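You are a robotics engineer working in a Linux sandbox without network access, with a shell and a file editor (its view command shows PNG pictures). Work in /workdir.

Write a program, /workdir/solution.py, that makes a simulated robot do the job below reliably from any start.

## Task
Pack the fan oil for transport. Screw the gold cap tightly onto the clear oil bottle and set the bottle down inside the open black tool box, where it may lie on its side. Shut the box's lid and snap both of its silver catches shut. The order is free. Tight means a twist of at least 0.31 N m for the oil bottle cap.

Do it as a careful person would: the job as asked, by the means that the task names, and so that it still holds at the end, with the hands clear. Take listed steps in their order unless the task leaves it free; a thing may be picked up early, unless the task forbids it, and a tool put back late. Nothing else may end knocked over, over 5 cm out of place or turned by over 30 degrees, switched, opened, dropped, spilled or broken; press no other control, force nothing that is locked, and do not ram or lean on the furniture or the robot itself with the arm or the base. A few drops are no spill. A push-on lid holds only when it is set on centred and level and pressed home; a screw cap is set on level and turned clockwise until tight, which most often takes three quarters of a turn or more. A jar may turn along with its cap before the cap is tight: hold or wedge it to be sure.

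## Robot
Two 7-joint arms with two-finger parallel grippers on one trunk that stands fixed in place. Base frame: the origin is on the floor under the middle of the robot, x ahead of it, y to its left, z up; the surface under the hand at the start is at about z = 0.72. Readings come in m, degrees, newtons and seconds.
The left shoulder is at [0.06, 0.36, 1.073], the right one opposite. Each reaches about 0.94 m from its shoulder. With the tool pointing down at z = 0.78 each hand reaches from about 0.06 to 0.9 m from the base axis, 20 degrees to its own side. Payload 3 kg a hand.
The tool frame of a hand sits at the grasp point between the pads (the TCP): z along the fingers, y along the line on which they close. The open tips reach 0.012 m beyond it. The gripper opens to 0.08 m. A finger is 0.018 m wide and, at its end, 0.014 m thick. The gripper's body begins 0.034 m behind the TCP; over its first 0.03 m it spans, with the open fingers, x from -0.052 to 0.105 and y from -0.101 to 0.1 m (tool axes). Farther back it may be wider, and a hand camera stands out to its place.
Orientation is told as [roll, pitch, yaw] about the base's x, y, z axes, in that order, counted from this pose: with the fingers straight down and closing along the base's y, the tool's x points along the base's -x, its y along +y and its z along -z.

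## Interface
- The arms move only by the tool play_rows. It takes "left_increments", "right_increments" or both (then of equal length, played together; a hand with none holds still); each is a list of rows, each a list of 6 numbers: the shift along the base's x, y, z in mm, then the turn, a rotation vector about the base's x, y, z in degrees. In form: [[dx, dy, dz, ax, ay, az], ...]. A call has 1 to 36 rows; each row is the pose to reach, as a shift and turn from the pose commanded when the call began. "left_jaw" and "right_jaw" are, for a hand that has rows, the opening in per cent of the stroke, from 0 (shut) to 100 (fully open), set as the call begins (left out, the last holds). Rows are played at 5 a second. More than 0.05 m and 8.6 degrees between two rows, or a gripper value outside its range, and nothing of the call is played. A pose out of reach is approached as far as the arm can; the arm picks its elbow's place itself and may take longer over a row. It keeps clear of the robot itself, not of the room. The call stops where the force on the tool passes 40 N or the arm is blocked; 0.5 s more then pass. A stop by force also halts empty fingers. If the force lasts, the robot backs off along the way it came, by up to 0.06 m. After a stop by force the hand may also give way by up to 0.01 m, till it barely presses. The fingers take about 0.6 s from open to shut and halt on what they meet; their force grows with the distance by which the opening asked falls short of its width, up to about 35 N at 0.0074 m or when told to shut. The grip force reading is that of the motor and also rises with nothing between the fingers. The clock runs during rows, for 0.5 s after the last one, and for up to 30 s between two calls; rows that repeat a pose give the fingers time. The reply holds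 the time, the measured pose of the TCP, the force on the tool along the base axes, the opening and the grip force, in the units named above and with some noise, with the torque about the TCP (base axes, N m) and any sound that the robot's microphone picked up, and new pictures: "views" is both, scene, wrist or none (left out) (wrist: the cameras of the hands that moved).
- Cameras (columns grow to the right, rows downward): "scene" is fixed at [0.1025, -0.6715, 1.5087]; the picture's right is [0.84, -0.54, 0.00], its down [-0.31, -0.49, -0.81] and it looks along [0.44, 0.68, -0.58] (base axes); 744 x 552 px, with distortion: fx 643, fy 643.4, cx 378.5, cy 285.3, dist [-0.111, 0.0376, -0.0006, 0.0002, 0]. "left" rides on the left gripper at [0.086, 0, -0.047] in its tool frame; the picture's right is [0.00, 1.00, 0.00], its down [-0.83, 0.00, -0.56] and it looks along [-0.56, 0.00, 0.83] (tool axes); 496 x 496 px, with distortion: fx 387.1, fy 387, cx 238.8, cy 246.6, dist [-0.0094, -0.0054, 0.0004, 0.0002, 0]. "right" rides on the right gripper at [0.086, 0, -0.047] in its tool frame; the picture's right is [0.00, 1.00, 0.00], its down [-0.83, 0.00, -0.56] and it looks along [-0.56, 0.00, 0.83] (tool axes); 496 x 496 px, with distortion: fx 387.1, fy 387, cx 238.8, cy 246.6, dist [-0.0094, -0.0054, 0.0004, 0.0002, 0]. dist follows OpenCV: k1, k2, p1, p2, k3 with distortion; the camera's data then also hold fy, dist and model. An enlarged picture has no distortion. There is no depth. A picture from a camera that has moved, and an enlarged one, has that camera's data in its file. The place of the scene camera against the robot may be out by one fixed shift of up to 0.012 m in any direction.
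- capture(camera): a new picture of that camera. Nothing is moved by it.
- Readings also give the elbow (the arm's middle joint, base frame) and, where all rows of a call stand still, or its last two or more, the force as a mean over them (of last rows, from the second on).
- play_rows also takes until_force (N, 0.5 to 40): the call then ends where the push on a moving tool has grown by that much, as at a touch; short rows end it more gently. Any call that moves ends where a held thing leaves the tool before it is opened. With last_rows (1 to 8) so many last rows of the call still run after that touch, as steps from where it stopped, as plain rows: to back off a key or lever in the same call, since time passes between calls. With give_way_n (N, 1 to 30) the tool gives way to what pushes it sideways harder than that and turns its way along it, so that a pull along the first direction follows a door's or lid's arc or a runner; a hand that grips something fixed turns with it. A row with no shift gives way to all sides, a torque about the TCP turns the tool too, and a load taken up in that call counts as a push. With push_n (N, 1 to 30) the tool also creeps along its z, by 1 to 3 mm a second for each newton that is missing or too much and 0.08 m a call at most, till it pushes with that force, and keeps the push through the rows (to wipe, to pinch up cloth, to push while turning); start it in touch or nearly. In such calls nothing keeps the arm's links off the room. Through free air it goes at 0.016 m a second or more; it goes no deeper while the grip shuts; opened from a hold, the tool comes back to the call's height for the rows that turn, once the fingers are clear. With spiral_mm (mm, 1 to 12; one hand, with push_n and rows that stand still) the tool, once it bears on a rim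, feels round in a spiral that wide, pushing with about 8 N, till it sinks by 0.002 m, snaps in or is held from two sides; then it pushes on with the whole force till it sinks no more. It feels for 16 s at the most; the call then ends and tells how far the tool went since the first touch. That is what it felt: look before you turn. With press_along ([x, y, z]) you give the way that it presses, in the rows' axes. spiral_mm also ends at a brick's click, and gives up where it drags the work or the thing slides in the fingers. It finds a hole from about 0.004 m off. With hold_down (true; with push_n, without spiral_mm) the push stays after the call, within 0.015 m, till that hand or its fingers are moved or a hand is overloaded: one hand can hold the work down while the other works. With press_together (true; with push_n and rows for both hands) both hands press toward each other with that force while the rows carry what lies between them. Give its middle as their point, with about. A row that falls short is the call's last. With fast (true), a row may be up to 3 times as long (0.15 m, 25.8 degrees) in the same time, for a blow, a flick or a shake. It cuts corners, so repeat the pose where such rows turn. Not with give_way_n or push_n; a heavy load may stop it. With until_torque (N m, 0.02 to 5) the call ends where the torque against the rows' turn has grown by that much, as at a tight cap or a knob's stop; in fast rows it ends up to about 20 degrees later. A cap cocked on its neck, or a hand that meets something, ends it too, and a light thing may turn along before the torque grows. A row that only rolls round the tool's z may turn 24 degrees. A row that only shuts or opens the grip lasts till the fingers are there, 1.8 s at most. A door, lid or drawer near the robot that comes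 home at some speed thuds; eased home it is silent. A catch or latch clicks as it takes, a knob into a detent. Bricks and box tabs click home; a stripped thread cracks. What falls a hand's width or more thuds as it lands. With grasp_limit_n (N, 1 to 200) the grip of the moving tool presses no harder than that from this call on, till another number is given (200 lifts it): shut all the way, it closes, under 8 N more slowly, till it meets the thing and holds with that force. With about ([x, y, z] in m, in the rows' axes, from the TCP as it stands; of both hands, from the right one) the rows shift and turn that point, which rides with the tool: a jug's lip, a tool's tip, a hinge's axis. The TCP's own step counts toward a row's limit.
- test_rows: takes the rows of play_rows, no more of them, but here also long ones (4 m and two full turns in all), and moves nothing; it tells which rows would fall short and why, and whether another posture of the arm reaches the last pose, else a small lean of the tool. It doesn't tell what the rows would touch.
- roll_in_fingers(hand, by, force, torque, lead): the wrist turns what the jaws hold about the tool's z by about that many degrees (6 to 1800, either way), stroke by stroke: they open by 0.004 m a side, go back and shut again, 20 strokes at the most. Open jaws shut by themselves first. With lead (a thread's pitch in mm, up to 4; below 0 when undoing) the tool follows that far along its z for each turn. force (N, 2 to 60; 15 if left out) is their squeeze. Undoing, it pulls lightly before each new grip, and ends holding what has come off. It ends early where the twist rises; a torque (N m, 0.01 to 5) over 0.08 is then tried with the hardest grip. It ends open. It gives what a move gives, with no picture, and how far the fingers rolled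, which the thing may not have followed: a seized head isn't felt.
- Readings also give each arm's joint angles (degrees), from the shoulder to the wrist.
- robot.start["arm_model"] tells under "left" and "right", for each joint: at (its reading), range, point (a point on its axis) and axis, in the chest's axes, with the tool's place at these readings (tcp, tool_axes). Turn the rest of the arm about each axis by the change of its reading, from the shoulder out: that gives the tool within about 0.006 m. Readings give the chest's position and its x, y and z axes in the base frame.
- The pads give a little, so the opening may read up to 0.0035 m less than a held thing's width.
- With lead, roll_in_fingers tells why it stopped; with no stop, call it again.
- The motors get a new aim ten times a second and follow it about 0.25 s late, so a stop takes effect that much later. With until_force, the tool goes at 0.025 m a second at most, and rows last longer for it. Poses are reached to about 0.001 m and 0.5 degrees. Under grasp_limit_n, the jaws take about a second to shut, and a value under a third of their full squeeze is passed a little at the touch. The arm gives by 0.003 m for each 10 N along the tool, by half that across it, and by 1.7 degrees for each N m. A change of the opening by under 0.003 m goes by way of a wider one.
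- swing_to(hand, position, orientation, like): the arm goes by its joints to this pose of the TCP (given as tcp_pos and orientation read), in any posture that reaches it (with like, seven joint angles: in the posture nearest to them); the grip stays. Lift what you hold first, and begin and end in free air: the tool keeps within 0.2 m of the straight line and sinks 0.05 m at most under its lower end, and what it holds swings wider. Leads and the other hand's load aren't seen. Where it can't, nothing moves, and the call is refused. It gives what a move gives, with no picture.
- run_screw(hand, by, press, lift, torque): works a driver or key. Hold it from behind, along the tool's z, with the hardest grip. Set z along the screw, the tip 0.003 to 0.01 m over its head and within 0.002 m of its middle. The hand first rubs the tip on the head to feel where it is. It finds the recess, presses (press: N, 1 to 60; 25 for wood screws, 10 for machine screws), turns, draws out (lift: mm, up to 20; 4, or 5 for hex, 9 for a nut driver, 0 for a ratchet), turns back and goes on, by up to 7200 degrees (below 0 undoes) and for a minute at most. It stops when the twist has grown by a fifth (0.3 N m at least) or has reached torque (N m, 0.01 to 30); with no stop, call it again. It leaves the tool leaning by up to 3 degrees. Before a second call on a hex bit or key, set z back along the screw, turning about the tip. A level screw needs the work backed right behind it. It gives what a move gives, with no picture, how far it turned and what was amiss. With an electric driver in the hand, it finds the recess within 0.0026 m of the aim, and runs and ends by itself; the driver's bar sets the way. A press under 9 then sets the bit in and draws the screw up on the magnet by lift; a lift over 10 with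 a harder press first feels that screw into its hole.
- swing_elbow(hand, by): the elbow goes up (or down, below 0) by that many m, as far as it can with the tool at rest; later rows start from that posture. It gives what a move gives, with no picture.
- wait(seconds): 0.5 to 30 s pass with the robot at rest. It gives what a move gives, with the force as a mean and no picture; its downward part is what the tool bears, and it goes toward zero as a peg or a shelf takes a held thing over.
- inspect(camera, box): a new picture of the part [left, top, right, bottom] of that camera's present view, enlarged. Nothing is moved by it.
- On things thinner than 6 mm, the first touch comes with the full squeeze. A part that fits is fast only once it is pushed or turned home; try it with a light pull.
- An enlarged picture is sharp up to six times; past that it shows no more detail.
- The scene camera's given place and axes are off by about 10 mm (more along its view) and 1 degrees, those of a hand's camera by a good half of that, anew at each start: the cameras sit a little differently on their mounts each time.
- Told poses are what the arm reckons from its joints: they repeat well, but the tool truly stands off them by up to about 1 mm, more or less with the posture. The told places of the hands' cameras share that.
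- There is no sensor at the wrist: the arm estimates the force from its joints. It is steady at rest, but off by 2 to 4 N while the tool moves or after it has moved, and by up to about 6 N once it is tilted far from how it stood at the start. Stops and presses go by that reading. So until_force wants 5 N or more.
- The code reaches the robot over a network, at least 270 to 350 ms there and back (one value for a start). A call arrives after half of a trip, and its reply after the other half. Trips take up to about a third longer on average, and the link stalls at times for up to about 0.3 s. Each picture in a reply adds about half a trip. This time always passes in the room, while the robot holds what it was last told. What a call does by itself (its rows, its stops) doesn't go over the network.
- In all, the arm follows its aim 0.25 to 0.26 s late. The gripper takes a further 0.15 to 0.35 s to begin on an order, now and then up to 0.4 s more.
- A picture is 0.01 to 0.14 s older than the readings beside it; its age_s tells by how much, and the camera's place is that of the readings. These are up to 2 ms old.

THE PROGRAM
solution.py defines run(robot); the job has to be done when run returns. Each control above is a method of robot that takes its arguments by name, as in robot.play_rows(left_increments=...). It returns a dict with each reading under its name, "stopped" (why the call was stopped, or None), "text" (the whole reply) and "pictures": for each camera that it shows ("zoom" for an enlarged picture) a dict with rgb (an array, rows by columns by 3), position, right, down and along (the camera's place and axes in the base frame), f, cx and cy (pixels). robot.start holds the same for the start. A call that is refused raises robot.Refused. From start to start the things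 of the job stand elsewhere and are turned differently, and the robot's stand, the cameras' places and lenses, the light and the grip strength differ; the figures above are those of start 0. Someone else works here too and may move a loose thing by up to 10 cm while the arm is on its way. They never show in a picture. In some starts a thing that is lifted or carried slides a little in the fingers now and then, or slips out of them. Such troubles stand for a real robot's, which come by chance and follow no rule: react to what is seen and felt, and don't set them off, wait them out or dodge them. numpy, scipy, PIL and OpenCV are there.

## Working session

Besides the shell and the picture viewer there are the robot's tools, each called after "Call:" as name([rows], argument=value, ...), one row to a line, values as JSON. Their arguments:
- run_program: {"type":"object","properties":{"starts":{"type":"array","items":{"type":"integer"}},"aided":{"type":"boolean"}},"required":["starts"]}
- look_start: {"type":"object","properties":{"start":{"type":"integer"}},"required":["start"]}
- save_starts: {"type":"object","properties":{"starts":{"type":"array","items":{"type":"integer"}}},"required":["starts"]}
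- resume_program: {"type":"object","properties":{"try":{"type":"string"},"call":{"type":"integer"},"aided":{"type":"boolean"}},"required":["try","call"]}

Start 0 reads:
time: 0.0
left_tcp_pos: [0.5102, 0.1475, 1.2146]
left_orientation: [0.0, 0.1, 0.0]
left_ft_force: [0.0, 0.0, 0.0]
left_ft_torque: [0.0, 0.0, 0.0]
left_width: 0.0801
left_grasp_force: 0.1
left_joint angles: [18.6, -11.5, 6.0, 110.3, 1.2, 81.3, 24.3]
left_elbow: [0.0738, 0.3461, 1.3989]
right_tcp_pos: [0.5181, -0.2729, 1.2733]
right_orientation: [0.0, 0.0, 0.0]
right_ft_force: [0.0, 0.0, 0.0]
right_ft_torque: [0.0, 0.0, 0.0]
right_width: 0.0801
right_grasp_force: 0.1
right_joint angles: [5.6, -15.7, 4.3, 105.9, 1.2, 89.7, 9.7]
right_elbow: [0.053, -0.3539, 1.3989]
chest position: [-0.0002, 0.0, 1.0729]
chest axes: [[1.0, 0.0, 0.0], [0.0, 1.0, 0.0], [0.0, 0.0, 1.0]]
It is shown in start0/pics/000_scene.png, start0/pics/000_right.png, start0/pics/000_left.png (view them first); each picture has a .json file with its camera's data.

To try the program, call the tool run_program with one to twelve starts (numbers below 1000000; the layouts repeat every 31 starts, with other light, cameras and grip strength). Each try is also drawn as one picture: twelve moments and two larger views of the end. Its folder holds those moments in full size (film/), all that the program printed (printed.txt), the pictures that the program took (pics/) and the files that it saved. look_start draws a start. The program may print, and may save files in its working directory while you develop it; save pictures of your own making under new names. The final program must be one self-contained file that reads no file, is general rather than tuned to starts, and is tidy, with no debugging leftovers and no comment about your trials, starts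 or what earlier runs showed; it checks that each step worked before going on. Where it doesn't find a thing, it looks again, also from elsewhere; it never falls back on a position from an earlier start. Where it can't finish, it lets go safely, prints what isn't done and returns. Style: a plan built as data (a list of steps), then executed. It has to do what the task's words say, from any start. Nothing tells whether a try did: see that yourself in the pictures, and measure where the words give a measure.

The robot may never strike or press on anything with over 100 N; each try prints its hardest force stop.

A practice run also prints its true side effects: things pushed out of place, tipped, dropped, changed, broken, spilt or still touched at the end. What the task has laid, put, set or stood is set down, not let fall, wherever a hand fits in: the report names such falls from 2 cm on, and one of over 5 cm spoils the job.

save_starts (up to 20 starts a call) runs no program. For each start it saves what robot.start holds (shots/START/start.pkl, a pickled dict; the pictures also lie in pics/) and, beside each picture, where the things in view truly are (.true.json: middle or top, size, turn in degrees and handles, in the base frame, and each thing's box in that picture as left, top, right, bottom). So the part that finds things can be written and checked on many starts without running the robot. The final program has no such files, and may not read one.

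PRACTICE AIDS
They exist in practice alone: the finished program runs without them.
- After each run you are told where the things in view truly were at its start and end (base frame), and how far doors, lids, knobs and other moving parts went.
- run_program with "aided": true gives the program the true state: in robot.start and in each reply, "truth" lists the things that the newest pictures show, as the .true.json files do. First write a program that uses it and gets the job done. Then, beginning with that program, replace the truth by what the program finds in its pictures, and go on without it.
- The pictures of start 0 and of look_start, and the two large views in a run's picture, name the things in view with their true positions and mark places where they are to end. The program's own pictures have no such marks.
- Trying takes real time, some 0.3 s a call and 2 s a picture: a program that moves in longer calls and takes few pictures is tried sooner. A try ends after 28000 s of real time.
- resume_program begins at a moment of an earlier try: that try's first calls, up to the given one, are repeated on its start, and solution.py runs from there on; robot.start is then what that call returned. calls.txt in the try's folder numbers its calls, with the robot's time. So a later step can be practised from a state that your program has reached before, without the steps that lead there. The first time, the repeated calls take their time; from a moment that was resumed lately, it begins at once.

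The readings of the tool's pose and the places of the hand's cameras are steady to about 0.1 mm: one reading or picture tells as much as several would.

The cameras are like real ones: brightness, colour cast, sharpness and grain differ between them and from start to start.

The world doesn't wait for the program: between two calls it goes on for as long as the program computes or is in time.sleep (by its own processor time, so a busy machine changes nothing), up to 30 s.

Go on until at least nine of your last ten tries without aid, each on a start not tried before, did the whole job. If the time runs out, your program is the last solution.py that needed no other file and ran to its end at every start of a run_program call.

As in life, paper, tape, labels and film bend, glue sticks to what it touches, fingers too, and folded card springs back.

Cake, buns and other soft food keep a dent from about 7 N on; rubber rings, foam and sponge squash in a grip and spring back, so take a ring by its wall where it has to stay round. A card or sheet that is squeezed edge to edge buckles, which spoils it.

```bash
cd /workdir; ls -laR . | head -50; cat start0/pics/*.json; nproc; free -g; python3 -c "import cv2, scipy, numpy; print(cv2.__version__, scipy.__version__, numpy.__version__)"; python3 --version; pip list 2>/dev/null
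```

```text
.:
total 16
drwxr-xr-x  4 agent agent 4096 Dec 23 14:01 .
drwxr-xr-x 22 root  root  4096 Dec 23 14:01 ..
drwxr-xr-x  2 agent agent 4096 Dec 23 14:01 pics
drwxr-xr-x  3 agent agent 4096 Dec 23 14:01 start0

./pics:
total 8
drwxr-xr-x 2 agent agent 4096 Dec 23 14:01 .
drwxr-xr-x 4 agent agent 4096 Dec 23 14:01 ..

./start0:
total 12
drwxr-xr-x 3 agent agent 4096 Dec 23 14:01 .
drwxr-xr-x 4 agent agent 4096 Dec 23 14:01 ..
drwxr-xr-x 2 agent agent 4096 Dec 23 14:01 pics

./start0/pics:
total 1300
drwxr-xr-x 2 agent agent   4096 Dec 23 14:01 .
drwxr-xr-x 3 agent agent   4096 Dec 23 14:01 ..
-rw-r--r-- 1 agent agent    272 Jan  1  1970 000_left.json
-rw-r--r-- 1 agent agent 305487 Jan  1  1970 000_left.png
-rw-r--r-- 1 agent agent    270 Jan  1  1970 000_right.json
-rw-r--r-- 1 agent agent 383485 Jan  1  1970 000_right.png
-rw-r--r-- 1 agent agent    275 Jan  1  1970 000_scene.json
-rw-r--r-- 1 agent agent 614982 Jan  1  1970 000_scene.png
{"position": [0.4248, 0.1484, 1.2621], "right": [-0.0026, 1.0, 0.0005], "down": [0.8277, 0.0018, 0.561], "along": [0.561, 0.0019, -0.8277], "f": 387.1, "cx": 238.8, "cy": 246.6, "fy": 387.0, "dist": [-0.0094, -0.0054, 0.0004, 0.0002, 0], "model": "radial", "age_s": 0.022}{"position": [0.4323, -0.273, 1.321], "right": [-0.002, 1.0, 0.0004], "down": [0.8271, 0.0014, 0.562], "along": [0.562, 0.0015, -0.8271], "f": 387.1, "cx": 238.8, "cy": 246.6, "fy": 387.0, "dist": [-0.0094, -0.0054, 0.0004, 0.0002, 0], "model": "radial", "age_s": 0.022}{"position": [0.1025, -0.6715, 1.5087], "right": [0.8404, -0.542, 0.0], "down": [-0.3148, -0.488, -0.8141], "along": [0.4413, 0.6842, -0.5807], "f": 643.0, "cx": 378.5, "cy": 285.3, "fy": 643.4, "dist": [-0.111, 0.0376, -0.0006, 0.0002, 0], "model": "radial", "age_s": 0.095}2
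               total        used        free      shared  buff/cache   available
Mem:               3           0           3           0           0           3
Swap:              0           0           0
4.12.0 1.16.1 2.3.5
Python 3.13.15
```

View /workdir/start0/pics/000_scene.png

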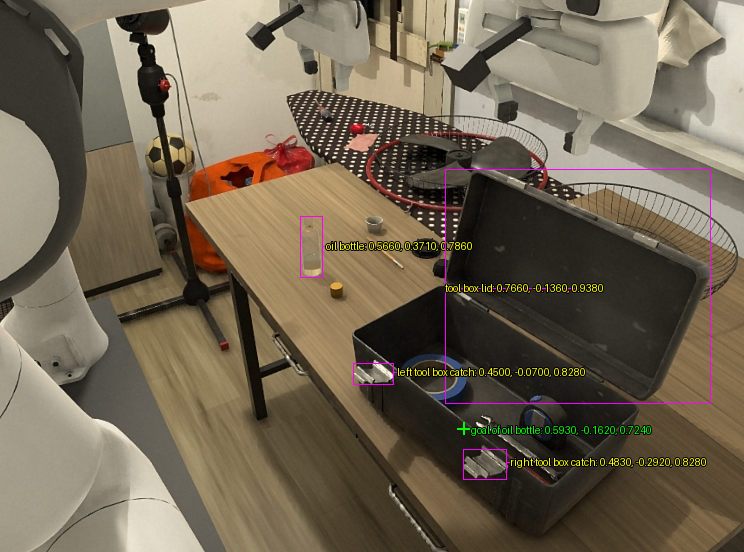

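View /workdir/start0/pics/000_right.png

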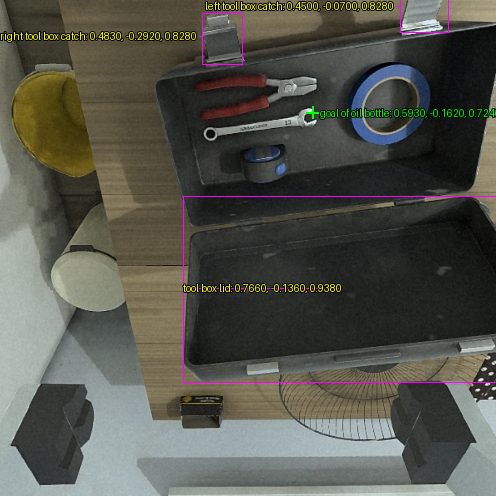

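View /workdir/start0/pics/000_left.png

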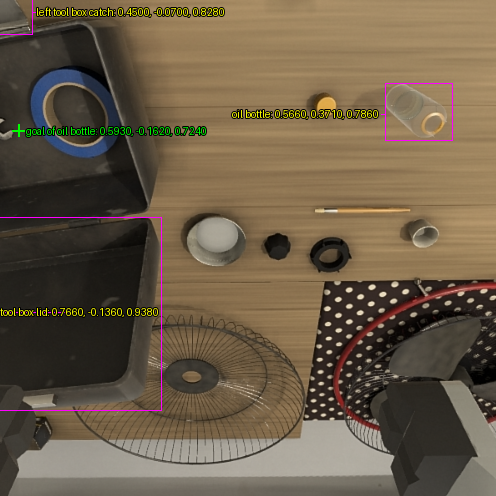

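Call:
save_starts(starts=[0,1,2,3,4,5,6,7,8,9,10,11,12,13,14,15,16,17,18,19])

```text
shots/0: start.pkl, pics/000_scene.true.json, pics/000_right.true.json, pics/000_left.true.json
shots/1: start.pkl, pics/000_scene.true.json, pics/000_right.true.json, pics/000_left.true.json
shots/2: start.pkl, pics/000_scene.true.json, pics/000_right.true.json, pics/000_left.true.json
shots/3: start.pkl, pics/000_scene.true.json, pics/000_right.true.json, pics/000_left.true.json
shots/4: start.pkl, pics/000_scene.true.json, pics/000_right.true.json, pics/000_left.true.json
shots/5: start.pkl, pics/000_scene.true.json, pics/000_right.true.json, pics/000_left.true.json
shots/6: start.pkl, pics/000_scene.true.json, pics/000_right.true.json, pics/000_left.true.json
shots/7: start.pkl, pics/000_scene.true.json, pics/000_right.true.json, pics/000_left.true.json
shots/8: start.pkl, pics/000_scene.true.json, pics/000_right.true.json, pics/000_left.true.json
shots/9: start.pkl, pics/000_scene.true.json, pics/000_right.true.json, pics/000_left.true.json
shots/10: start.pkl, pics/000_scene.true.json, pics/000_right.true.json, pics/000_left.true.json
shots/11: start.pkl, pics/000_scene.true.json, pics/000_right.true.json, pics/000_left.true.json
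shots/12: start.pkl, pics/000_scene.true.json, pics/000_right.true.json, pics/000_left.true.json
shots/13: start.pkl, pics/000_scene.true.json, pics/000_right.true.json, pics/000_left.true.json
shots/14: start.pkl, pics/000_scene.true.json, pics/000_right.true.json, pics/000_left.true.json
shots/15: start.pkl, pics/000_scene.true.json, pics/000_right.true.json, pics/000_left.true.json
shots/16: start.pkl, pics/000_scene.true.json, pics/000_right.true.json, pics/000_left.true.json
shots/17: start.pkl, pics/000_scene.true.json, pics/000_right.true.json, pics/000_left.true.json
shots/18: start.pkl, pics/000_scene.true.json, pics/000_right.true.json, pics/000_left.true.json
shots/19: start.pkl, pics/000_scene.true.json, pics/000_right.true.json, pics/000_left.true.json
```

```bash
cd /workdir; ls shots/0 shots/0/pics; for c in scene left right; do cat shots/0/pics/000_$c.true.json; echo; echo; done; python3 -c "
import pickle
s=pickle.load(open('shots/0/start.pkl','rb'))
for k,v in s.items():
    if k=='pictures':
        for c,p in v.items():
            print(c,{a:(b if a!='rgb' else b.shape) for a,b in p.items()})
    else: print(k,repr(v))
"
```

```text
shots/0:
pics
start.pkl

shots/0/pics:
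000_left.json
000_left.png
000_left.true.json
000_right.json
000_right.png
000_right.true.json
000_scene.json
000_scene.png
000_scene.true.json
{"time_s": 0.0, "things": [{"name": "oil bottle", "centre": [0.566, 0.371, 0.786], "size": [0.039, 0.039, 0.133], "yaw": -131.0, "tilt": 0, "foot_top_z": [0.72, 0.853], "box": [300, 216, 322, 277]}, {"name": "tool box", "top": [0.593, -0.162, 0.724], "size": [0.374, 0.182], "yaw": -82.0}, {"name": "tool box lid", "centre": [0.766, -0.136, 0.938], "handles": [[0.758, -0.138, 1.049]], "moves": "turns", "axis": [-0.15, 0.99, 0.0], "pivot": [0.698, -0.147, 0.844], "now": 105.0, "shut_open": [0.0, 105.0], "box": [445, 169, 710, 403]}, {"name": "right tool box catch", "centre": [0.483, -0.292, 0.828], "handles": [[0.461, -0.295, 0.836]], "moves": "turns", "axis": [0.15, -0.99, 0.0], "pivot": [0.503, -0.289, 0.823], "now": 60.1, "shut_open": [0.0, 100.0], "box": [463, 449, 506, 479]}, {"name": "left tool box catch", "centre": [0.45, -0.07, 0.828], "handles": [[0.428, -0.073, 0.836]], "moves": "turns", "axis": [0.15, -0.99, 0.0], "pivot": [0.47, -0.067, 0.823], "now": 60.1, "shut_open": [0.0, 100.0], "box": [353, 363, 393, 384]}]}

{"time_s": 0.0, "things": [{"name": "oil bottle", "centre": [0.566, 0.371, 0.786], "size": [0.039, 0.039, 0.133], "yaw": -131.0, "tilt": 0, "foot_top_z": [0.72, 0.853], "box": [385, 83, 452, 140]}, {"name": "tool box", "top": [0.593, -0.162, 0.724], "size": [0.374, 0.182], "yaw": -82.0}, {"name": "tool box lid", "centre": [0.766, -0.136, 0.938], "handles": [[0.758, -0.138, 1.049]], "moves": "turns", "axis": [-0.15, 0.99, 0.0], "pivot": [0.698, -0.147, 0.844], "now": 105.0, "shut_open": [0.0, 105.0], "box": [-21, 217, 161, 410]}, {"name": "right tool box catch", "centre": [0.483, -0.292, 0.828], "handles": [[0.461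, -0.295, 0.836]], "moves": "turns", "axis": [0.15, -0.99, 0.0], "pivot": [0.503, -0.289, 0.823], "now": 60.1, "shut_open": [0.0, 100.0]}, {"name": "left tool box catch", "centre": [0.45, -0.07, 0.828], "handles": [[0.428, -0.073, 0.836]], "moves": "turns", "axis": [0.15, -0.99, 0.0], "pivot": [0.47, -0.067, 0.823], "now": 60.1, "shut_open": [0.0, 100.0], "box": [-19, -11, 32, 34]}]}

{"time_s": 0.0, "things": [{"name": "oil bottle", "centre": [0.566, 0.371, 0.786], "size": [0.039, 0.039, 0.133], "yaw": -131.0, "tilt": 0, "foot_top_z": [0.72, 0.853]}, {"name": "tool box", "top": [0.593, -0.162, 0.724], "size": [0.374, 0.182], "yaw": -82.0}, {"name": "tool box lid", "centre": [0.766, -0.136, 0.938], "handles": [[0.758, -0.138, 1.049]], "moves": "turns", "axis": [-0.15, 0.99, 0.0], "pivot": [0.698, -0.147, 0.844], "now": 105.0, "shut_open": [0.0, 105.0], "box": [183, 196, 498, 382]}, {"name": "right tool box catch", "centre": [0.483, -0.292, 0.828], "handles": [[0.461, -0.295, 0.836]], "moves": "turns", "axis": [0.15, -0.99, 0.0], "pivot": [0.503, -0.289, 0.823], "now": 60.1, "shut_open": [0.0, 100.0], "box": [202, 13, 242, 64]}, {"name": "left tool box catch", "centre": [0.45, -0.07, 0.828], "handles": [[0.428, -0.073, 0.836]], "moves": "turns", "axis": [0.15, -0.99, 0.0], "pivot": [0.47, -0.067, 0.823], "now": 60.1, "shut_open": [0.0, 100.0], "box": [400, -12, 448, 32]}]}

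stopped None
text 'time: 0.0\nleft_tcp_pos: [0.5102, 0.1475, 1.2146]\nleft_orientation: [0.0, 0.1, 0.0]\nleft_ft_force: [0.0, 0.0, 0.0]\nleft_ft_torque: [0.0, 0.0, 0.0]\nleft_width: 0.0801\nleft_grasp_force: 0.1\nleft_joint angles: [18.6, -11.5, 6.0, 110.3, 1.2, 81.3, 24.3]\nleft_elbow: [0.0738, 0.3461, 1.3989]\nright_tcp_pos: [0.5181, -0.2729, 1.2733]\nright_orientation: [0.0, 0.0, 0.0]\nright_ft_force: [0.0, 0.0, 0.0]\nright_ft_torque: [0.0, 0.0, 0.0]\nright_width: 0.0801\nright_grasp_force: 0.1\nright_joint angles: [5.6, -15.7, 4.3, 105.9, 1.2, 89.7, 9.7]\nright_elbow: [0.053, -0.3539, 1.3989]\nchest position: [-0.0002, 0.0, 1.0729]\nchest axes: [[1.0, 0.0, 0.0], [0.0, 1.0, 0.0], [0.0, 0.0, 1.0]]'
time 0.0
left_tcp_pos [0.5102, 0.1475, 1.2146]
left_orientation [0.0, 0.1, 0.0]
left_ft_force [0.0, 0.0, 0.0]
left_ft_torque [0.0, 0.0, 0.0]
left_width 0.0801
left_grasp_force 0.1
left_joint angles [18.6, -11.5, 6.0, 110.3, 1.2, 81.3, 24.3]
left_elbow [0.0738, 0.3461, 1.3989]
right_tcp_pos [0.5181, -0.2729, 1.2733]
right_orientation [0.0, 0.0, 0.0]
right_ft_force [0.0, 0.0, 0.0]
right_ft_torque [0.0, 0.0, 0.0]
right_width 0.0801
right_grasp_force 0.1
right_joint angles [5.6, -15.7, 4.3, 105.9, 1.2, 89.7, 9.7]
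right_elbow [0.053, -0.3539, 1.3989]
chest position [-0.0002, 0.0, 1.0729]
chest axes [[1.0, 0.0, 0.0], [0.0, 1.0, 0.0], [0.0, 0.0, 1.0]]
scene {'position': array([ 0.1025, -0.6715,  1.5087]), 'right': array([ 0.8404, -0.542 ,  0.    ]), 'down': array([-0.3148, -0.488 , -0.8141]), 'along': array([ 0.4413,  0.6842, -0.5807]), 'f': 643.0, 'cx': 378.5, 'cy': 285.3, 'fy': 643.4, 'dist': array([-0.111 ,  0.0376, -0.0006,  0.0002,  0.    ]), 'model': 'radial', 'age_s': 0.095, 'rgb': (552, 744, 3)}
right {'position': array([ 0.4323, -0.273 ,  1.321 ]), 'right': array([-2.e-03,  1.e+00,  4.e-04]), 'down': array([0.8271, 0.0014, 0.562 ]), 'along': array([ 0.562 ,  0.0015, -0.8271]), 'f': 387.1, 'cx': 238.8, 'cy': 246.6, 'fy': 387.0, 'dist': array([-0.0094, -0.0054,  0.0004,  0.0002,  0.    ]), 'model': 'radial', 'age_s': 0.022, 'rgb': (496, 496, 3)}
left {'position': array([0.4248, 0.1484, 1.2621]), 'right': array([-2.6e-03,  1.0e+00,  5.0e-04]), 'down': array([0.8277, 0.0018, 0.561 ]), 'along': array([ 0.561 ,  0.0019, -0.8277]), 'f': 387.1, 'cx': 238.8, 'cy': 246.6, 'fy': 387.0, 'dist': array([-0.0094, -0.0054,  0.0004,  0.0002,  0.    ]), 'model': 'radial', 'age_s': 0.022, 'rgb': (496, 496, 3)}
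arm_model {'left': {'at': [18.55, -11.52, 6.0, 110.26, 1.24, 81.26, 24.29], 'range': [[-164.0, 164.0], [-99.0, 99.0], [-164.0, 164.0], [6.0, 174.0], [-164.0, 164.0], [-33.0, 179.0], [-209.0, 119.0]], 'point': [[0.06, 0.36, 0.0], [0.06, 0.36, 0.0], [0.0002, 0.3801, 0.3096], [0.0736, 0.3463, 0.326], [0.4304, 0.1837, 0.3488], [0.4304, 0.1837, 0.3488], [0.5105, 0.1475, 0.2417]], 'axis': [[0.0, 0.0, -1.0], [0.3182, 0.948, 0.0], [0.1894, -0.0636, -0.9798], [0.4136, 0.9102, 0.0209], [-0.901, 0.4059, 0.153], [0.4107, 0.9118, -0.0005], [0.0011, 0.0001, 1.0]], 'slides': [False, False, False, False, False, False, False], 'tcp': [0.5104, 0.1475, 0.1417], 'tool_axes': [[-1.0, -0.0007, 0.0011], [-0.0007, 1.0, -0.0001], [-0.0011, -0.0001, -1.0]]}, 'right': {'at': [5.58, -15.7, 4.33, 105.92, 1.18, 89.74, 9.72], 'range': [[-164.0, 164.0], [-99.0, 99.0], [-164.0, 164.0], [6.0, 174.0], [-164.0, 164.0], [-33.0, 179.0], [-209.0, 119.0]], 'point': [[0.06, -0.36, 0.0], [0.06, -0.36, 0.0], [-0.0251, -0.3683, 0.3042], [0.0531, -0.3544, 0.3265], [0.4317, -0.2878, 0.4072], [0.4317, -0.2878, 0.4072], [0.5184, -0.2729, 0.3002]], 'axis': [[0.0, 0.0, 1.0], [-0.0972, 0.9953, 0.0], [-0.2693, -0.0263, 0.9627], [-0.1692, 0.9854, -0.0204], [0.9856, 0.1691, -0.0047], [-0.1691, 0.9856, 0.0001], [-0.0001, 0.0001, -1.0]], 'slides': [False, False, False, False, False, False, False], 'tcp': [0.5184, -0.2729, 0.2002], 'tool_axes': [[-1.0, -0.0002, 0.0001], [-0.0002, 1.0, 0.0001], [-0.0001, 0.0001, -1.0]]}}
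```

```bash
cd /workdir; mkdir -p dev; cat > dev/mont.py <<'E'
import sys, cv2, numpy as np
def mont(files, cols, scale, out, labels=None):
    ims=[]
    for i,f in enumerate(files):
        im=cv2.imread(f) if isinstance(f,str) else f.copy()
        im=cv2.resize(im,None,fx=scale,fy=scale,interpolation=cv2.INTER_AREA if scale<1 else cv2.INTER_CUBIC)
        if labels: cv2.putText(im,str(labels[i]),(5,18),0,0.6,(0,255,255),2)
        ims.append(im)
    h=max(i.shape[0] for i in ims); w=max(i.shape[1] for i in ims)
    rows=(len(ims)+cols-1)//cols
    M=np.zeros((rows*h,cols*w,3),np.uint8)
    for i,im in enumerate(ims):
        r,c=divmod(i,cols); M[r*h:r*h+im.shape[0],c*w:c*w+im.shape[1]]=im
    cv2.imwrite(out,M)
E
cd dev; python3 -c "
from mont import *
mont([f'../shots/{i}/pics/000_scene.png' for i in range(1,13)],3,0.8,'m1.png',list(range(1,13)))
"
```

```text
(no output)
```

View /workdir/dev/m1.png

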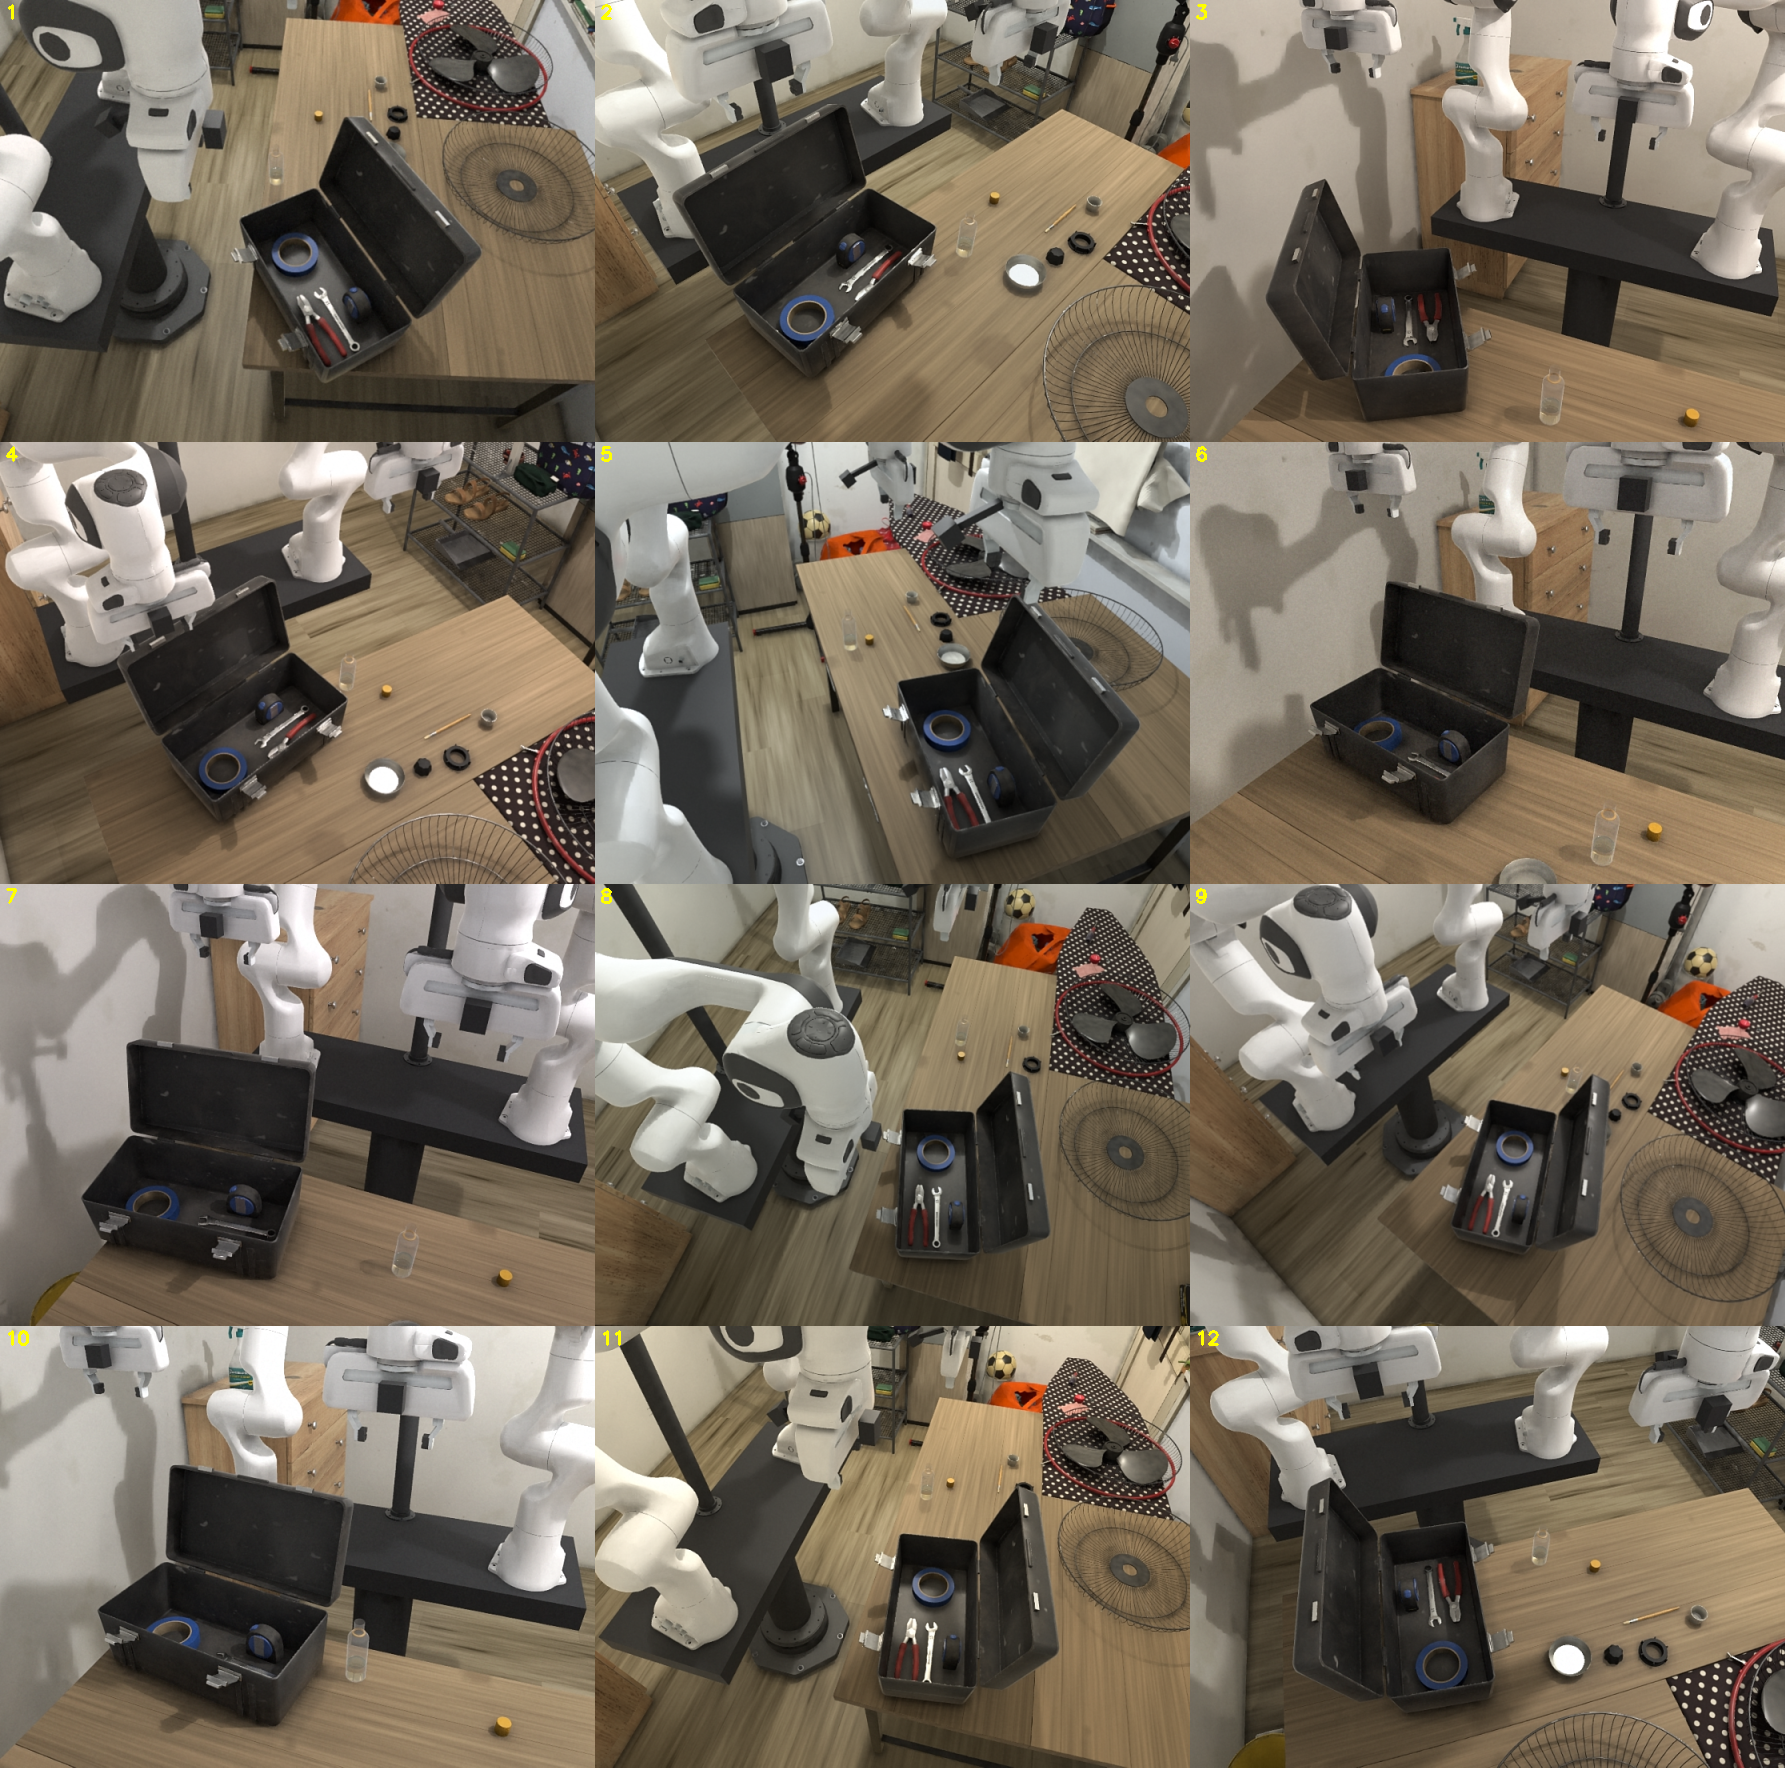

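Call:
save_starts(starts=[20,21,22,23,24,25,26,27,28,29,30,31,32,33,34,35,36,37,38,39])

```text
shots/20: start.pkl, pics/000_scene.true.json, pics/000_right.true.json, pics/000_left.true.json
shots/21: start.pkl, pics/000_scene.true.json, pics/000_right.true.json, pics/000_left.true.json
shots/22: start.pkl, pics/000_scene.true.json, pics/000_right.true.json, pics/000_left.true.json
shots/23: start.pkl, pics/000_scene.true.json, pics/000_right.true.json, pics/000_left.true.json
shots/24: start.pkl, pics/000_scene.true.json, pics/000_right.true.json, pics/000_left.true.json
shots/25: start.pkl, pics/000_scene.true.json, pics/000_right.true.json, pics/000_left.true.json
shots/26: start.pkl, pics/000_scene.true.json, pics/000_right.true.json, pics/000_left.true.json
shots/27: start.pkl, pics/000_scene.true.json, pics/000_right.true.json, pics/000_left.true.json
shots/28: start.pkl, pics/000_scene.true.json, pics/000_right.true.json, pics/000_left.true.json
shots/29: start.pkl, pics/000_scene.true.json, pics/000_right.true.json, pics/000_left.true.json
shots/30: start.pkl, pics/000_scene.true.json, pics/000_right.true.json, pics/000_left.true.json
shots/31: start.pkl, pics/000_scene.true.json, pics/000_right.true.json, pics/000_left.true.json
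shots/32: start.pkl, pics/000_scene.true.json, pics/000_right.true.json, pics/000_left.true.json
shots/33: start.pkl, pics/000_scene.true.json, pics/000_right.true.json, pics/000_left.true.json
shots/34: start.pkl, pics/000_scene.true.json, pics/000_right.true.json, pics/000_left.true.json
shots/35: start.pkl, pics/000_scene.true.json, pics/000_right.true.json, pics/000_left.true.json
shots/36: start.pkl, pics/000_scene.true.json, pics/000_right.true.json, pics/000_left.true.json
shots/37: start.pkl, pics/000_scene.true.json, pics/000_right.true.json, pics/000_left.true.json
shots/38: start.pkl, pics/000_scene.true.json, pics/000_right.true.json, pics/000_left.true.json
shots/39: start.pkl, pics/000_scene.true.json, pics/000_right.true.json, pics/000_left.true.json
```

```bash
cd /workdir; cat > dev/tab.py <<'E'
import json,pickle,numpy as np,os,sys
def truth(i):
    T={}
    for c in ['scene','left','right']:
        for t in json.load(open(f'/workdir/shots/{i}/pics/000_{c}.true.json'))['things']:
            T[t['name']]=t
    return T
if __name__=='__main__':
  for i in sorted(map(int,os.listdir('/workdir/shots'))):
    T=truth(i); s=pickle.load(open(f'/workdir/shots/{i}/start.pkl','rb'))
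    b=T.get('oil bottle',{}); x=T['tool box']; l=T['tool box lid']
    print(i,'bot',b.get('centre'),b.get('size'),b.get('foot_top_z'),'box',x['top'],x['size'],x['yaw'],'ax',l['axis'],l['now'],T['right tool box catch']['now'],T['left tool box catch']['now'],'cam',s['pictures']['scene']['position'].round(2),'L',np.round(s['left_tcp_pos'],2),s['left_orientation'],'R',np.round(s['right_tcp_pos'],2),[n for n in T if n not in ('oil bottle','tool box','tool box lid','right tool box catch','left tool box catch')], s['chest position'])
E
python3 dev/tab.py
```

```text
0 bot [0.566, 0.371, 0.786] [0.039, 0.039, 0.133] [0.72, 0.853] box [0.593, -0.162, 0.724] [0.374, 0.182] -82.0 ax [-0.15, 0.99, 0.0] 105.0 60.1 60.1 cam [ 0.1  -0.67  1.51] L [0.51 0.15 1.21] [0.0, 0.1, 0.0] R [ 0.52 -0.27  1.27] [] [-0.0002, 0.0, 1.0729]
1 bot [0.512, 0.01, 0.786] [0.039, 0.039, 0.133] [0.72, 0.853] box [0.636, -0.328, 0.724] [0.374, 0.182] -58.0 ax [-0.53, 0.85, 0.0] 105.0 60.1 60.1 cam [ 0.59 -0.81  1.7 ] L [0.55 0.03 1.26] [0.0, 0.0, 0.0] R [ 0.44 -0.4   1.23] [] [0.0, -0.0001, 1.0732]
2 bot [0.585, 0.072, 0.786] [0.039, 0.039, 0.133] [0.72, 0.853] box [0.483, -0.215, 0.724] [0.374, 0.182] 97.0 ax [0.13, -0.99, 0.0] 105.0 60.1 60.1 cam [ 0.97 -0.53  1.53] L [0.62 0.07 1.21] [0.0, -0.1, 0.0] R [ 0.5  -0.31  1.25] [] [0.0001, -0.0, 1.0728]
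3 bot [0.713, 0.07, 0.786] [0.039, 0.039, 0.133] [0.72, 0.853] box [0.652, -0.265, 0.724] [0.374, 0.182] -147.0 ax [0.84, 0.54, 0.0] 105.0 60.1 60.1 cam [1.34 0.23 1.53] L [0.47 0.1  1.2 ] [0.2, 0.1, -0.1] R [ 0.55 -0.41  1.28] [] [-0.0001, -0.0003, 1.073]
4 bot [0.496, 0.191, 0.786] [0.039, 0.039, 0.133] [0.72, 0.853] box [0.558, -0.098, 0.724] [0.374, 0.182] 103.0 ax [0.23, -0.97, 0.0] 105.0 60.1 60.1 cam [ 1.24 -0.36  1.9 ] L [0.52 0.27 1.29] [0.0, 0.0, 0.0] R [ 0.56 -0.26  1.21] [] [0.0001, 0.0001, 1.073]
5 bot [0.511, 0.268, 0.786] [0.039, 0.039, 0.133] [0.72, 0.853] box [0.642, -0.246, 0.724] [0.374, 0.182] -94.0 ax [0.06, 1.0, 0.0] 105.0 60.1 60.1 cam [ 0.31 -0.77  1.56] L [0.6  0.15 1.19] [0.0, 0.0, 0.0] R [ 0.6  -0.34  1.28] [] [-0.0001, -0.0, 1.073]
6 bot [0.659, 0.203, 0.786] [0.039, 0.039, 0.133] [0.72, 0.853] box [0.614, -0.253, 0.724] [0.374, 0.182] 83.0 ax [-0.12, -0.99, 0.0] 105.0 60.1 60.1 cam [1.22 0.34 1.43] L [0.61 0.18 1.26] [0.0, 0.0, 0.0] R [ 0.48 -0.39  1.22] [] [-0.0, 0.0, 1.0731]
7 bot [0.615, 0.125, 0.786] [0.039, 0.039, 0.133] [0.72, 0.853] box [0.658, -0.302, 0.724] [0.374, 0.182] 97.0 ax [0.13, -0.99, 0.0] 105.0 60.1 60.1 cam [1.27 0.16 1.59] L [0.61 0.15 1.23] [0.0, 0.0, 0.0] R [ 0.47 -0.3   1.25] [] [0.0, 0.0001, 1.0732]
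8 bot [0.603, 0.344, 0.786] [0.039, 0.039, 0.133] [0.72, 0.853] box [0.647, -0.231, 0.724] [0.374, 0.182] -77.0 ax [-0.23, 0.97, 0.0] 105.0 60.1 60.1 cam [ 0.66 -0.61  1.78] L [0.54 0.17 1.29] [0.0, 0.0, 0.1] R [ 0.5  -0.37  1.2 ] [] [0.0, -0.0001, 1.0731]
9 bot [0.626, 0.224, 0.786] [0.039, 0.039, 0.133] [0.72, 0.853] box [0.653, -0.195, 0.724] [0.374, 0.182] -66.0 ax [-0.4, 0.92, 0.0] 105.0 60.1 60.1 cam [ 0.86 -0.56  1.73] L [0.53 0.12 1.28] [0.0, 0.0, 0.0] R [ 0.43 -0.33  1.23] [] [0.0, -0.0001, 1.0731]
10 bot [0.518, 0.043, 0.786] [0.039, 0.039, 0.133] [0.72, 0.853] box [0.569, -0.231, 0.724] [0.374, 0.182] 82.0 ax [-0.13, -0.99, 0.0] 105.0 60.1 60.1 cam [1.24 0.2  1.44] L [0.55 0.08 1.21] [0.0, 0.0, 0.0] R [ 0.49 -0.42  1.23] [] [-0.0, 0.0001, 1.0729]
11 bot [0.502, 0.245, 0.786] [0.039, 0.039, 0.133] [0.72, 0.853] box [0.609, -0.225, 0.724] [0.374, 0.182] -83.0 ax [-0.13, 0.99, 0.0] 105.0 60.1 60.1 cam [ 0.64 -0.71  1.63] L [0.55 0.17 1.19] [0.0, 0.0, 0.0] R [ 0.45 -0.27  1.25] [] [0.0001, 0.0, 1.073]
12 bot [0.455, 0.194, 0.786] [0.039, 0.039, 0.133] [0.72, 0.853] box [0.566, -0.095, 0.724] [0.374, 0.182] 175.0 ax [1.0, -0.09, 0.0] 105.0 60.1 60.1 cam [ 1.06 -0.08  1.65] L [0.6  0.34 1.22] [0.0, 0.0, 0.0] R [ 0.47 -0.11  1.27] [] [0.0001, -0.0001, 1.0733]
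13 bot [0.498, 0.189, 0.786] [0.039, 0.039, 0.133] [0.72, 0.853] box [0.574, -0.28, 0.724] [0.374, 0.182] 74.0 ax [-0.27, -0.96, 0.0] 105.0 60.1 60.1 cam [ 0.88 -0.57  1.72] L [0.48 0.04 1.28] [0.0, 0.0, 0.0] R [ 0.47 -0.37  1.24] [] [-0.0001, -0.0001, 1.0731]
14 bot [0.543, 0.184, 0.786] [0.039, 0.039, 0.133] [0.72, 0.853] box [0.628, -0.354, 0.724] [0.374, 0.182] -115.0 ax [0.43, 0.9, 0.0] 105.0 60.1 60.1 cam [ 0.09 -0.79  1.61] L [0.48 0.08 1.21] [0.0, 0.0, 0.0] R [ 0.49 -0.4   1.25] [] [-0.0, -0.0001, 1.0729]Traceback (most recent call last):
  File "/workdir/dev/tab.py", line 12, in <module>
    print(i,'bot',b.get('centre'),b.get('size'),b.get('foot_top_z'),'box',x['top'],x['size'],x['yaw'],'ax',l['axis'],l['now'],T['right tool box catch']['now'],T['left tool box catch']['now'],'cam',s['pictures']['scene']['position'].round(2),'L',np.round(s['left_tcp_pos'],2),s['left_orientation'],'R',np.round(s['right_tcp_pos'],2),[n for n in T if n not in ('oil bottle','tool box','tool box lid','right tool box catch','left tool box catch')], s['chest position'])
                                                                          ~^^^^^^^
KeyError: 'top'
```

```bash
cd /workdir; cat shots/15/pics/000_scene.true.json; echo; cat > dev/tab.py <<'E'
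import json,pickle,numpy as np,os,sys
def truth(i):
    T={}
    for c in ['scene','left','right']:
        for t in json.load(open(f'/workdir/shots/{i}/pics/000_{c}.true.json'))['things']:
            T.setdefault(t['name'],{}).update(t)
    return T
if __name__=='__main__':
  for i in sorted(map(int,os.listdir('/workdir/shots'))):
    if i<15: continue
    T=truth(i); s=pickle.load(open(f'/workdir/shots/{i}/start.pkl','rb'))
    b=T.get('oil bottle',{}); x=T['tool box']; l=T['tool box lid']
    print(i,'bot',b.get('centre'),'box',x.get('top',x.get('centre')),x['yaw'],'cam',s['pictures']['scene']['position'].round(2),'L',np.round(s['left_tcp_pos'],2),'R',np.round(s['right_tcp_pos'],2),[n for n in T if n not in ('oil bottle','tool box','tool box lid','right tool box catch','left tool box catch')])
E
python3 dev/tab.py; cd dev; python3 -c "
from mont import *
mont([f'../shots/{i}/pics/000_scene.png' for i in range(13,31)],4,0.62,'m1.png',list(range(13,31)))
"
```

```text
{"time_s": 0.0, "things": [{"name": "oil bottle", "centre": [0.549, 0.156, 0.786], "size": [0.039, 0.039, 0.133], "yaw": 118.0, "tilt": 0, "foot_top_z": [0.72, 0.853], "box": [511, 397, 551, 483]}, {"name": "tool box", "top": [0.553, -0.176, 0.724], "size": [0.374, 0.182], "yaw": 132.0}, {"name": "tool box lid", "centre": [0.424, -0.293, 0.938], "handles": [[0.429, -0.288, 1.049]], "moves": "turns", "axis": [0.67, -0.74, 0.0], "pivot": [0.474, -0.247, 0.844], "now": 105.0, "shut_open": [0.0, 105.0], "box": [134, 143, 414, 316]}, {"name": "right tool box catch", "centre": [0.573, -0.007, 0.828], "handles": [[0.589, 0.008, 0.836]], "moves": "turns", "axis": [-0.67, 0.74, 0.0], "pivot": [0.558, -0.021, 0.823], "now": 60.1, "shut_open": [0.0, 100.0], "box": [391, 378, 428, 402]}, {"name": "left tool box catch",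 "centre": [0.723, -0.173, 0.828], "handles": [[0.739, -0.158, 0.836]], "moves": "turns", "axis": [-0.67, 0.74, 0.0], "pivot": [0.708, -0.187, 0.823], "now": 60.1, "shut_open": [0.0, 100.0], "box": [222, 411, 257, 438]}, {"name": "tool box", "centre": [0.554, -0.175, 0.781], "size": [0.4, 0.21, 0.123], "yaw": 132.0, "tilt": 0, "foot_top_z": [0.72, 0.843], "box": [160, 278, 463, 476]}, {"name": "tape measure", "centre": [0.458, -0.154, 0.757], "size": [0.072, 0.032, 0.067], "yaw": -48.0, "tilt": 1, "foot_top_z": [0.724, 0.791], "box": [329, 328, 377, 376]}]}
15 bot [0.549, 0.156, 0.786] box [0.553, -0.176, 0.724] 132.0 cam [1.19 0.25 1.46] L [0.63 0.16 1.22] R [ 0.55 -0.24  1.18] ['tape measure']
16 bot [0.487, 0.408, 0.786] box [0.521, -0.186, 0.724] 74.0 cam [ 0.99 -0.18  1.72] L [0.53 0.11 1.2 ] R [ 0.56 -0.28  1.19] []
17 bot [0.55, 0.129, 0.786] box [0.662, -0.329, 0.724] -68.0 cam [-0.12 -0.66  1.49] L [ 0.49 -0.01  1.29] R [ 0.47 -0.51  1.27] []
18 bot [0.648, 0.157, 0.786] box [0.588, -0.278, 0.724] -72.0 cam [ 1.   -0.54  1.66] L [0.6  0.08 1.25] R [ 0.39 -0.38  1.19] []
19 bot [0.571, 0.314, 0.786] box [0.504, -0.184, 0.724] 106.0 cam [ 0.86 -0.57  1.61] L [0.6  0.19 1.25] R [ 0.46 -0.27  1.27] []
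20 bot [0.517, 0.299, 0.786] box [0.661, -0.326, 0.724] 135.0 cam [ 1.14 -0.38  1.78] L [0.65 0.07 1.2 ] R [ 0.51 -0.36  1.26] []
21 bot [0.592, 0.189, 0.786] box [0.515, -0.267, 0.724] -113.0 cam [-0.1  -0.71  1.54] L [0.57 0.12 1.22] R [ 0.52 -0.37  1.27] []
22 bot [0.608, 0.041, 0.786] box [0.729, -0.237, 0.724] -106.0 cam [1.01 0.83 1.86] L [0.58 0.14 1.26] R [ 0.48 -0.39  1.24] []
23 bot [0.624, 0.084, 0.786] box [0.592, -0.224, 0.724] 143.0 cam [1.04 0.18 1.74] L [0.56 0.18 1.28] R [ 0.47 -0.24  1.22] []
24 bot [0.615, 0.101, 0.786] box [0.621, -0.263, 0.724] -77.0 cam [0.32 0.92 1.72] L [0.48 0.01 1.29] R [ 0.4  -0.39  1.29] []
25 bot [0.532, 0.008, 0.786] box [0.697, -0.18, 0.724] -83.0 cam [0.6  0.63 1.53] L [0.66 0.19 1.21] R [ 0.57 -0.36  1.21] []
26 bot [0.542, 0.073, 0.786] box [0.647, -0.234, 0.724] -114.0 cam [ 0.05 -0.69  1.49] L [0.54 0.15 1.2 ] R [ 0.52 -0.33  1.18] []
27 bot [0.505, -0.017, 0.786] box [0.615, -0.36, 0.724] -5.0 cam [1.22 0.6  1.73] L [ 0.48 -0.04  1.28] R [ 0.38 -0.58  1.23] []
28 bot [0.474, -0.088, 0.786] box [0.564, -0.328, 0.724] 171.0 cam [0.64 0.57 1.58] L [0.49 0.01 1.29] R [ 0.42 -0.39  1.23] []
29 bot [0.545, 0.034, 0.786] box [0.605, -0.313, 0.724] -107.0 cam [0.83 0.62 1.46] L [0.48 0.06 1.29] R [ 0.46 -0.4   1.2 ] []
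30 bot [0.626, 0.211, 0.786] box [0.655, -0.278, 0.724] -103.0 cam [-0.14 -0.82  1.76] L [0.67 0.1  1.19] R [ 0.46 -0.39  1.2 ] []
31 bot [0.566, 0.371, 0.786] box [0.593, -0.162, 0.724] -82.0 cam [ 0.29 -0.61  1.67] L [0.5  0.2  1.18] R [ 0.55 -0.35  1.27] []
32 bot [0.512, 0.01, 0.786] box [0.636, -0.328, 0.724] -58.0 cam [ 0.89 -0.8   1.6 ] L [ 0.48 -0.05  1.22] R [ 0.44 -0.41  1.24] []
33 bot [0.585, 0.072, 0.786] box [0.483, -0.215, 0.724] 97.0 cam [0.41 1.17 2.  ] L [0.61 0.1  1.2 ] R [ 0.6  -0.34  1.18] []
34 bot [0.713, 0.07, 0.786] box [0.652, -0.265, 0.724] -147.0 cam [0.25 0.71 1.54] L [0.5  0.16 1.29] R [ 0.56 -0.32  1.2 ] []
35 bot [0.496, 0.191, 0.786] box [0.558, -0.098, 0.724] 103.0 cam [ 1.39 -0.13  1.77] L [0.63 0.22 1.23] R [ 0.5  -0.26  1.19] []
36 bot [0.511, 0.268, 0.786] box [0.642, -0.246, 0.724] -94.0 cam [ 0.17 -0.79  1.47] L [0.51 0.07 1.29] R [ 0.48 -0.29  1.25] []
37 bot [0.659, 0.203, 0.786] box [0.614, -0.253, 0.724] 83.0 cam [ 1.06 -0.42  1.62] L [0.55 0.08 1.2 ] R [ 0.56 -0.36  1.19] []
38 bot [0.615, 0.125, 0.786] box [0.658, -0.302, 0.724] 97.0 cam [ 1.1  -0.58  1.63] L [0.56 0.06 1.27] R [ 0.54 -0.42  1.25] []
39 bot [0.603, 0.344, 0.786] box [0.647, -0.231, 0.724] -77.0 cam [ 0.15 -0.74  1.5 ] L [0.65 0.13 1.2 ] R [ 0.5  -0.34  1.25] []
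```

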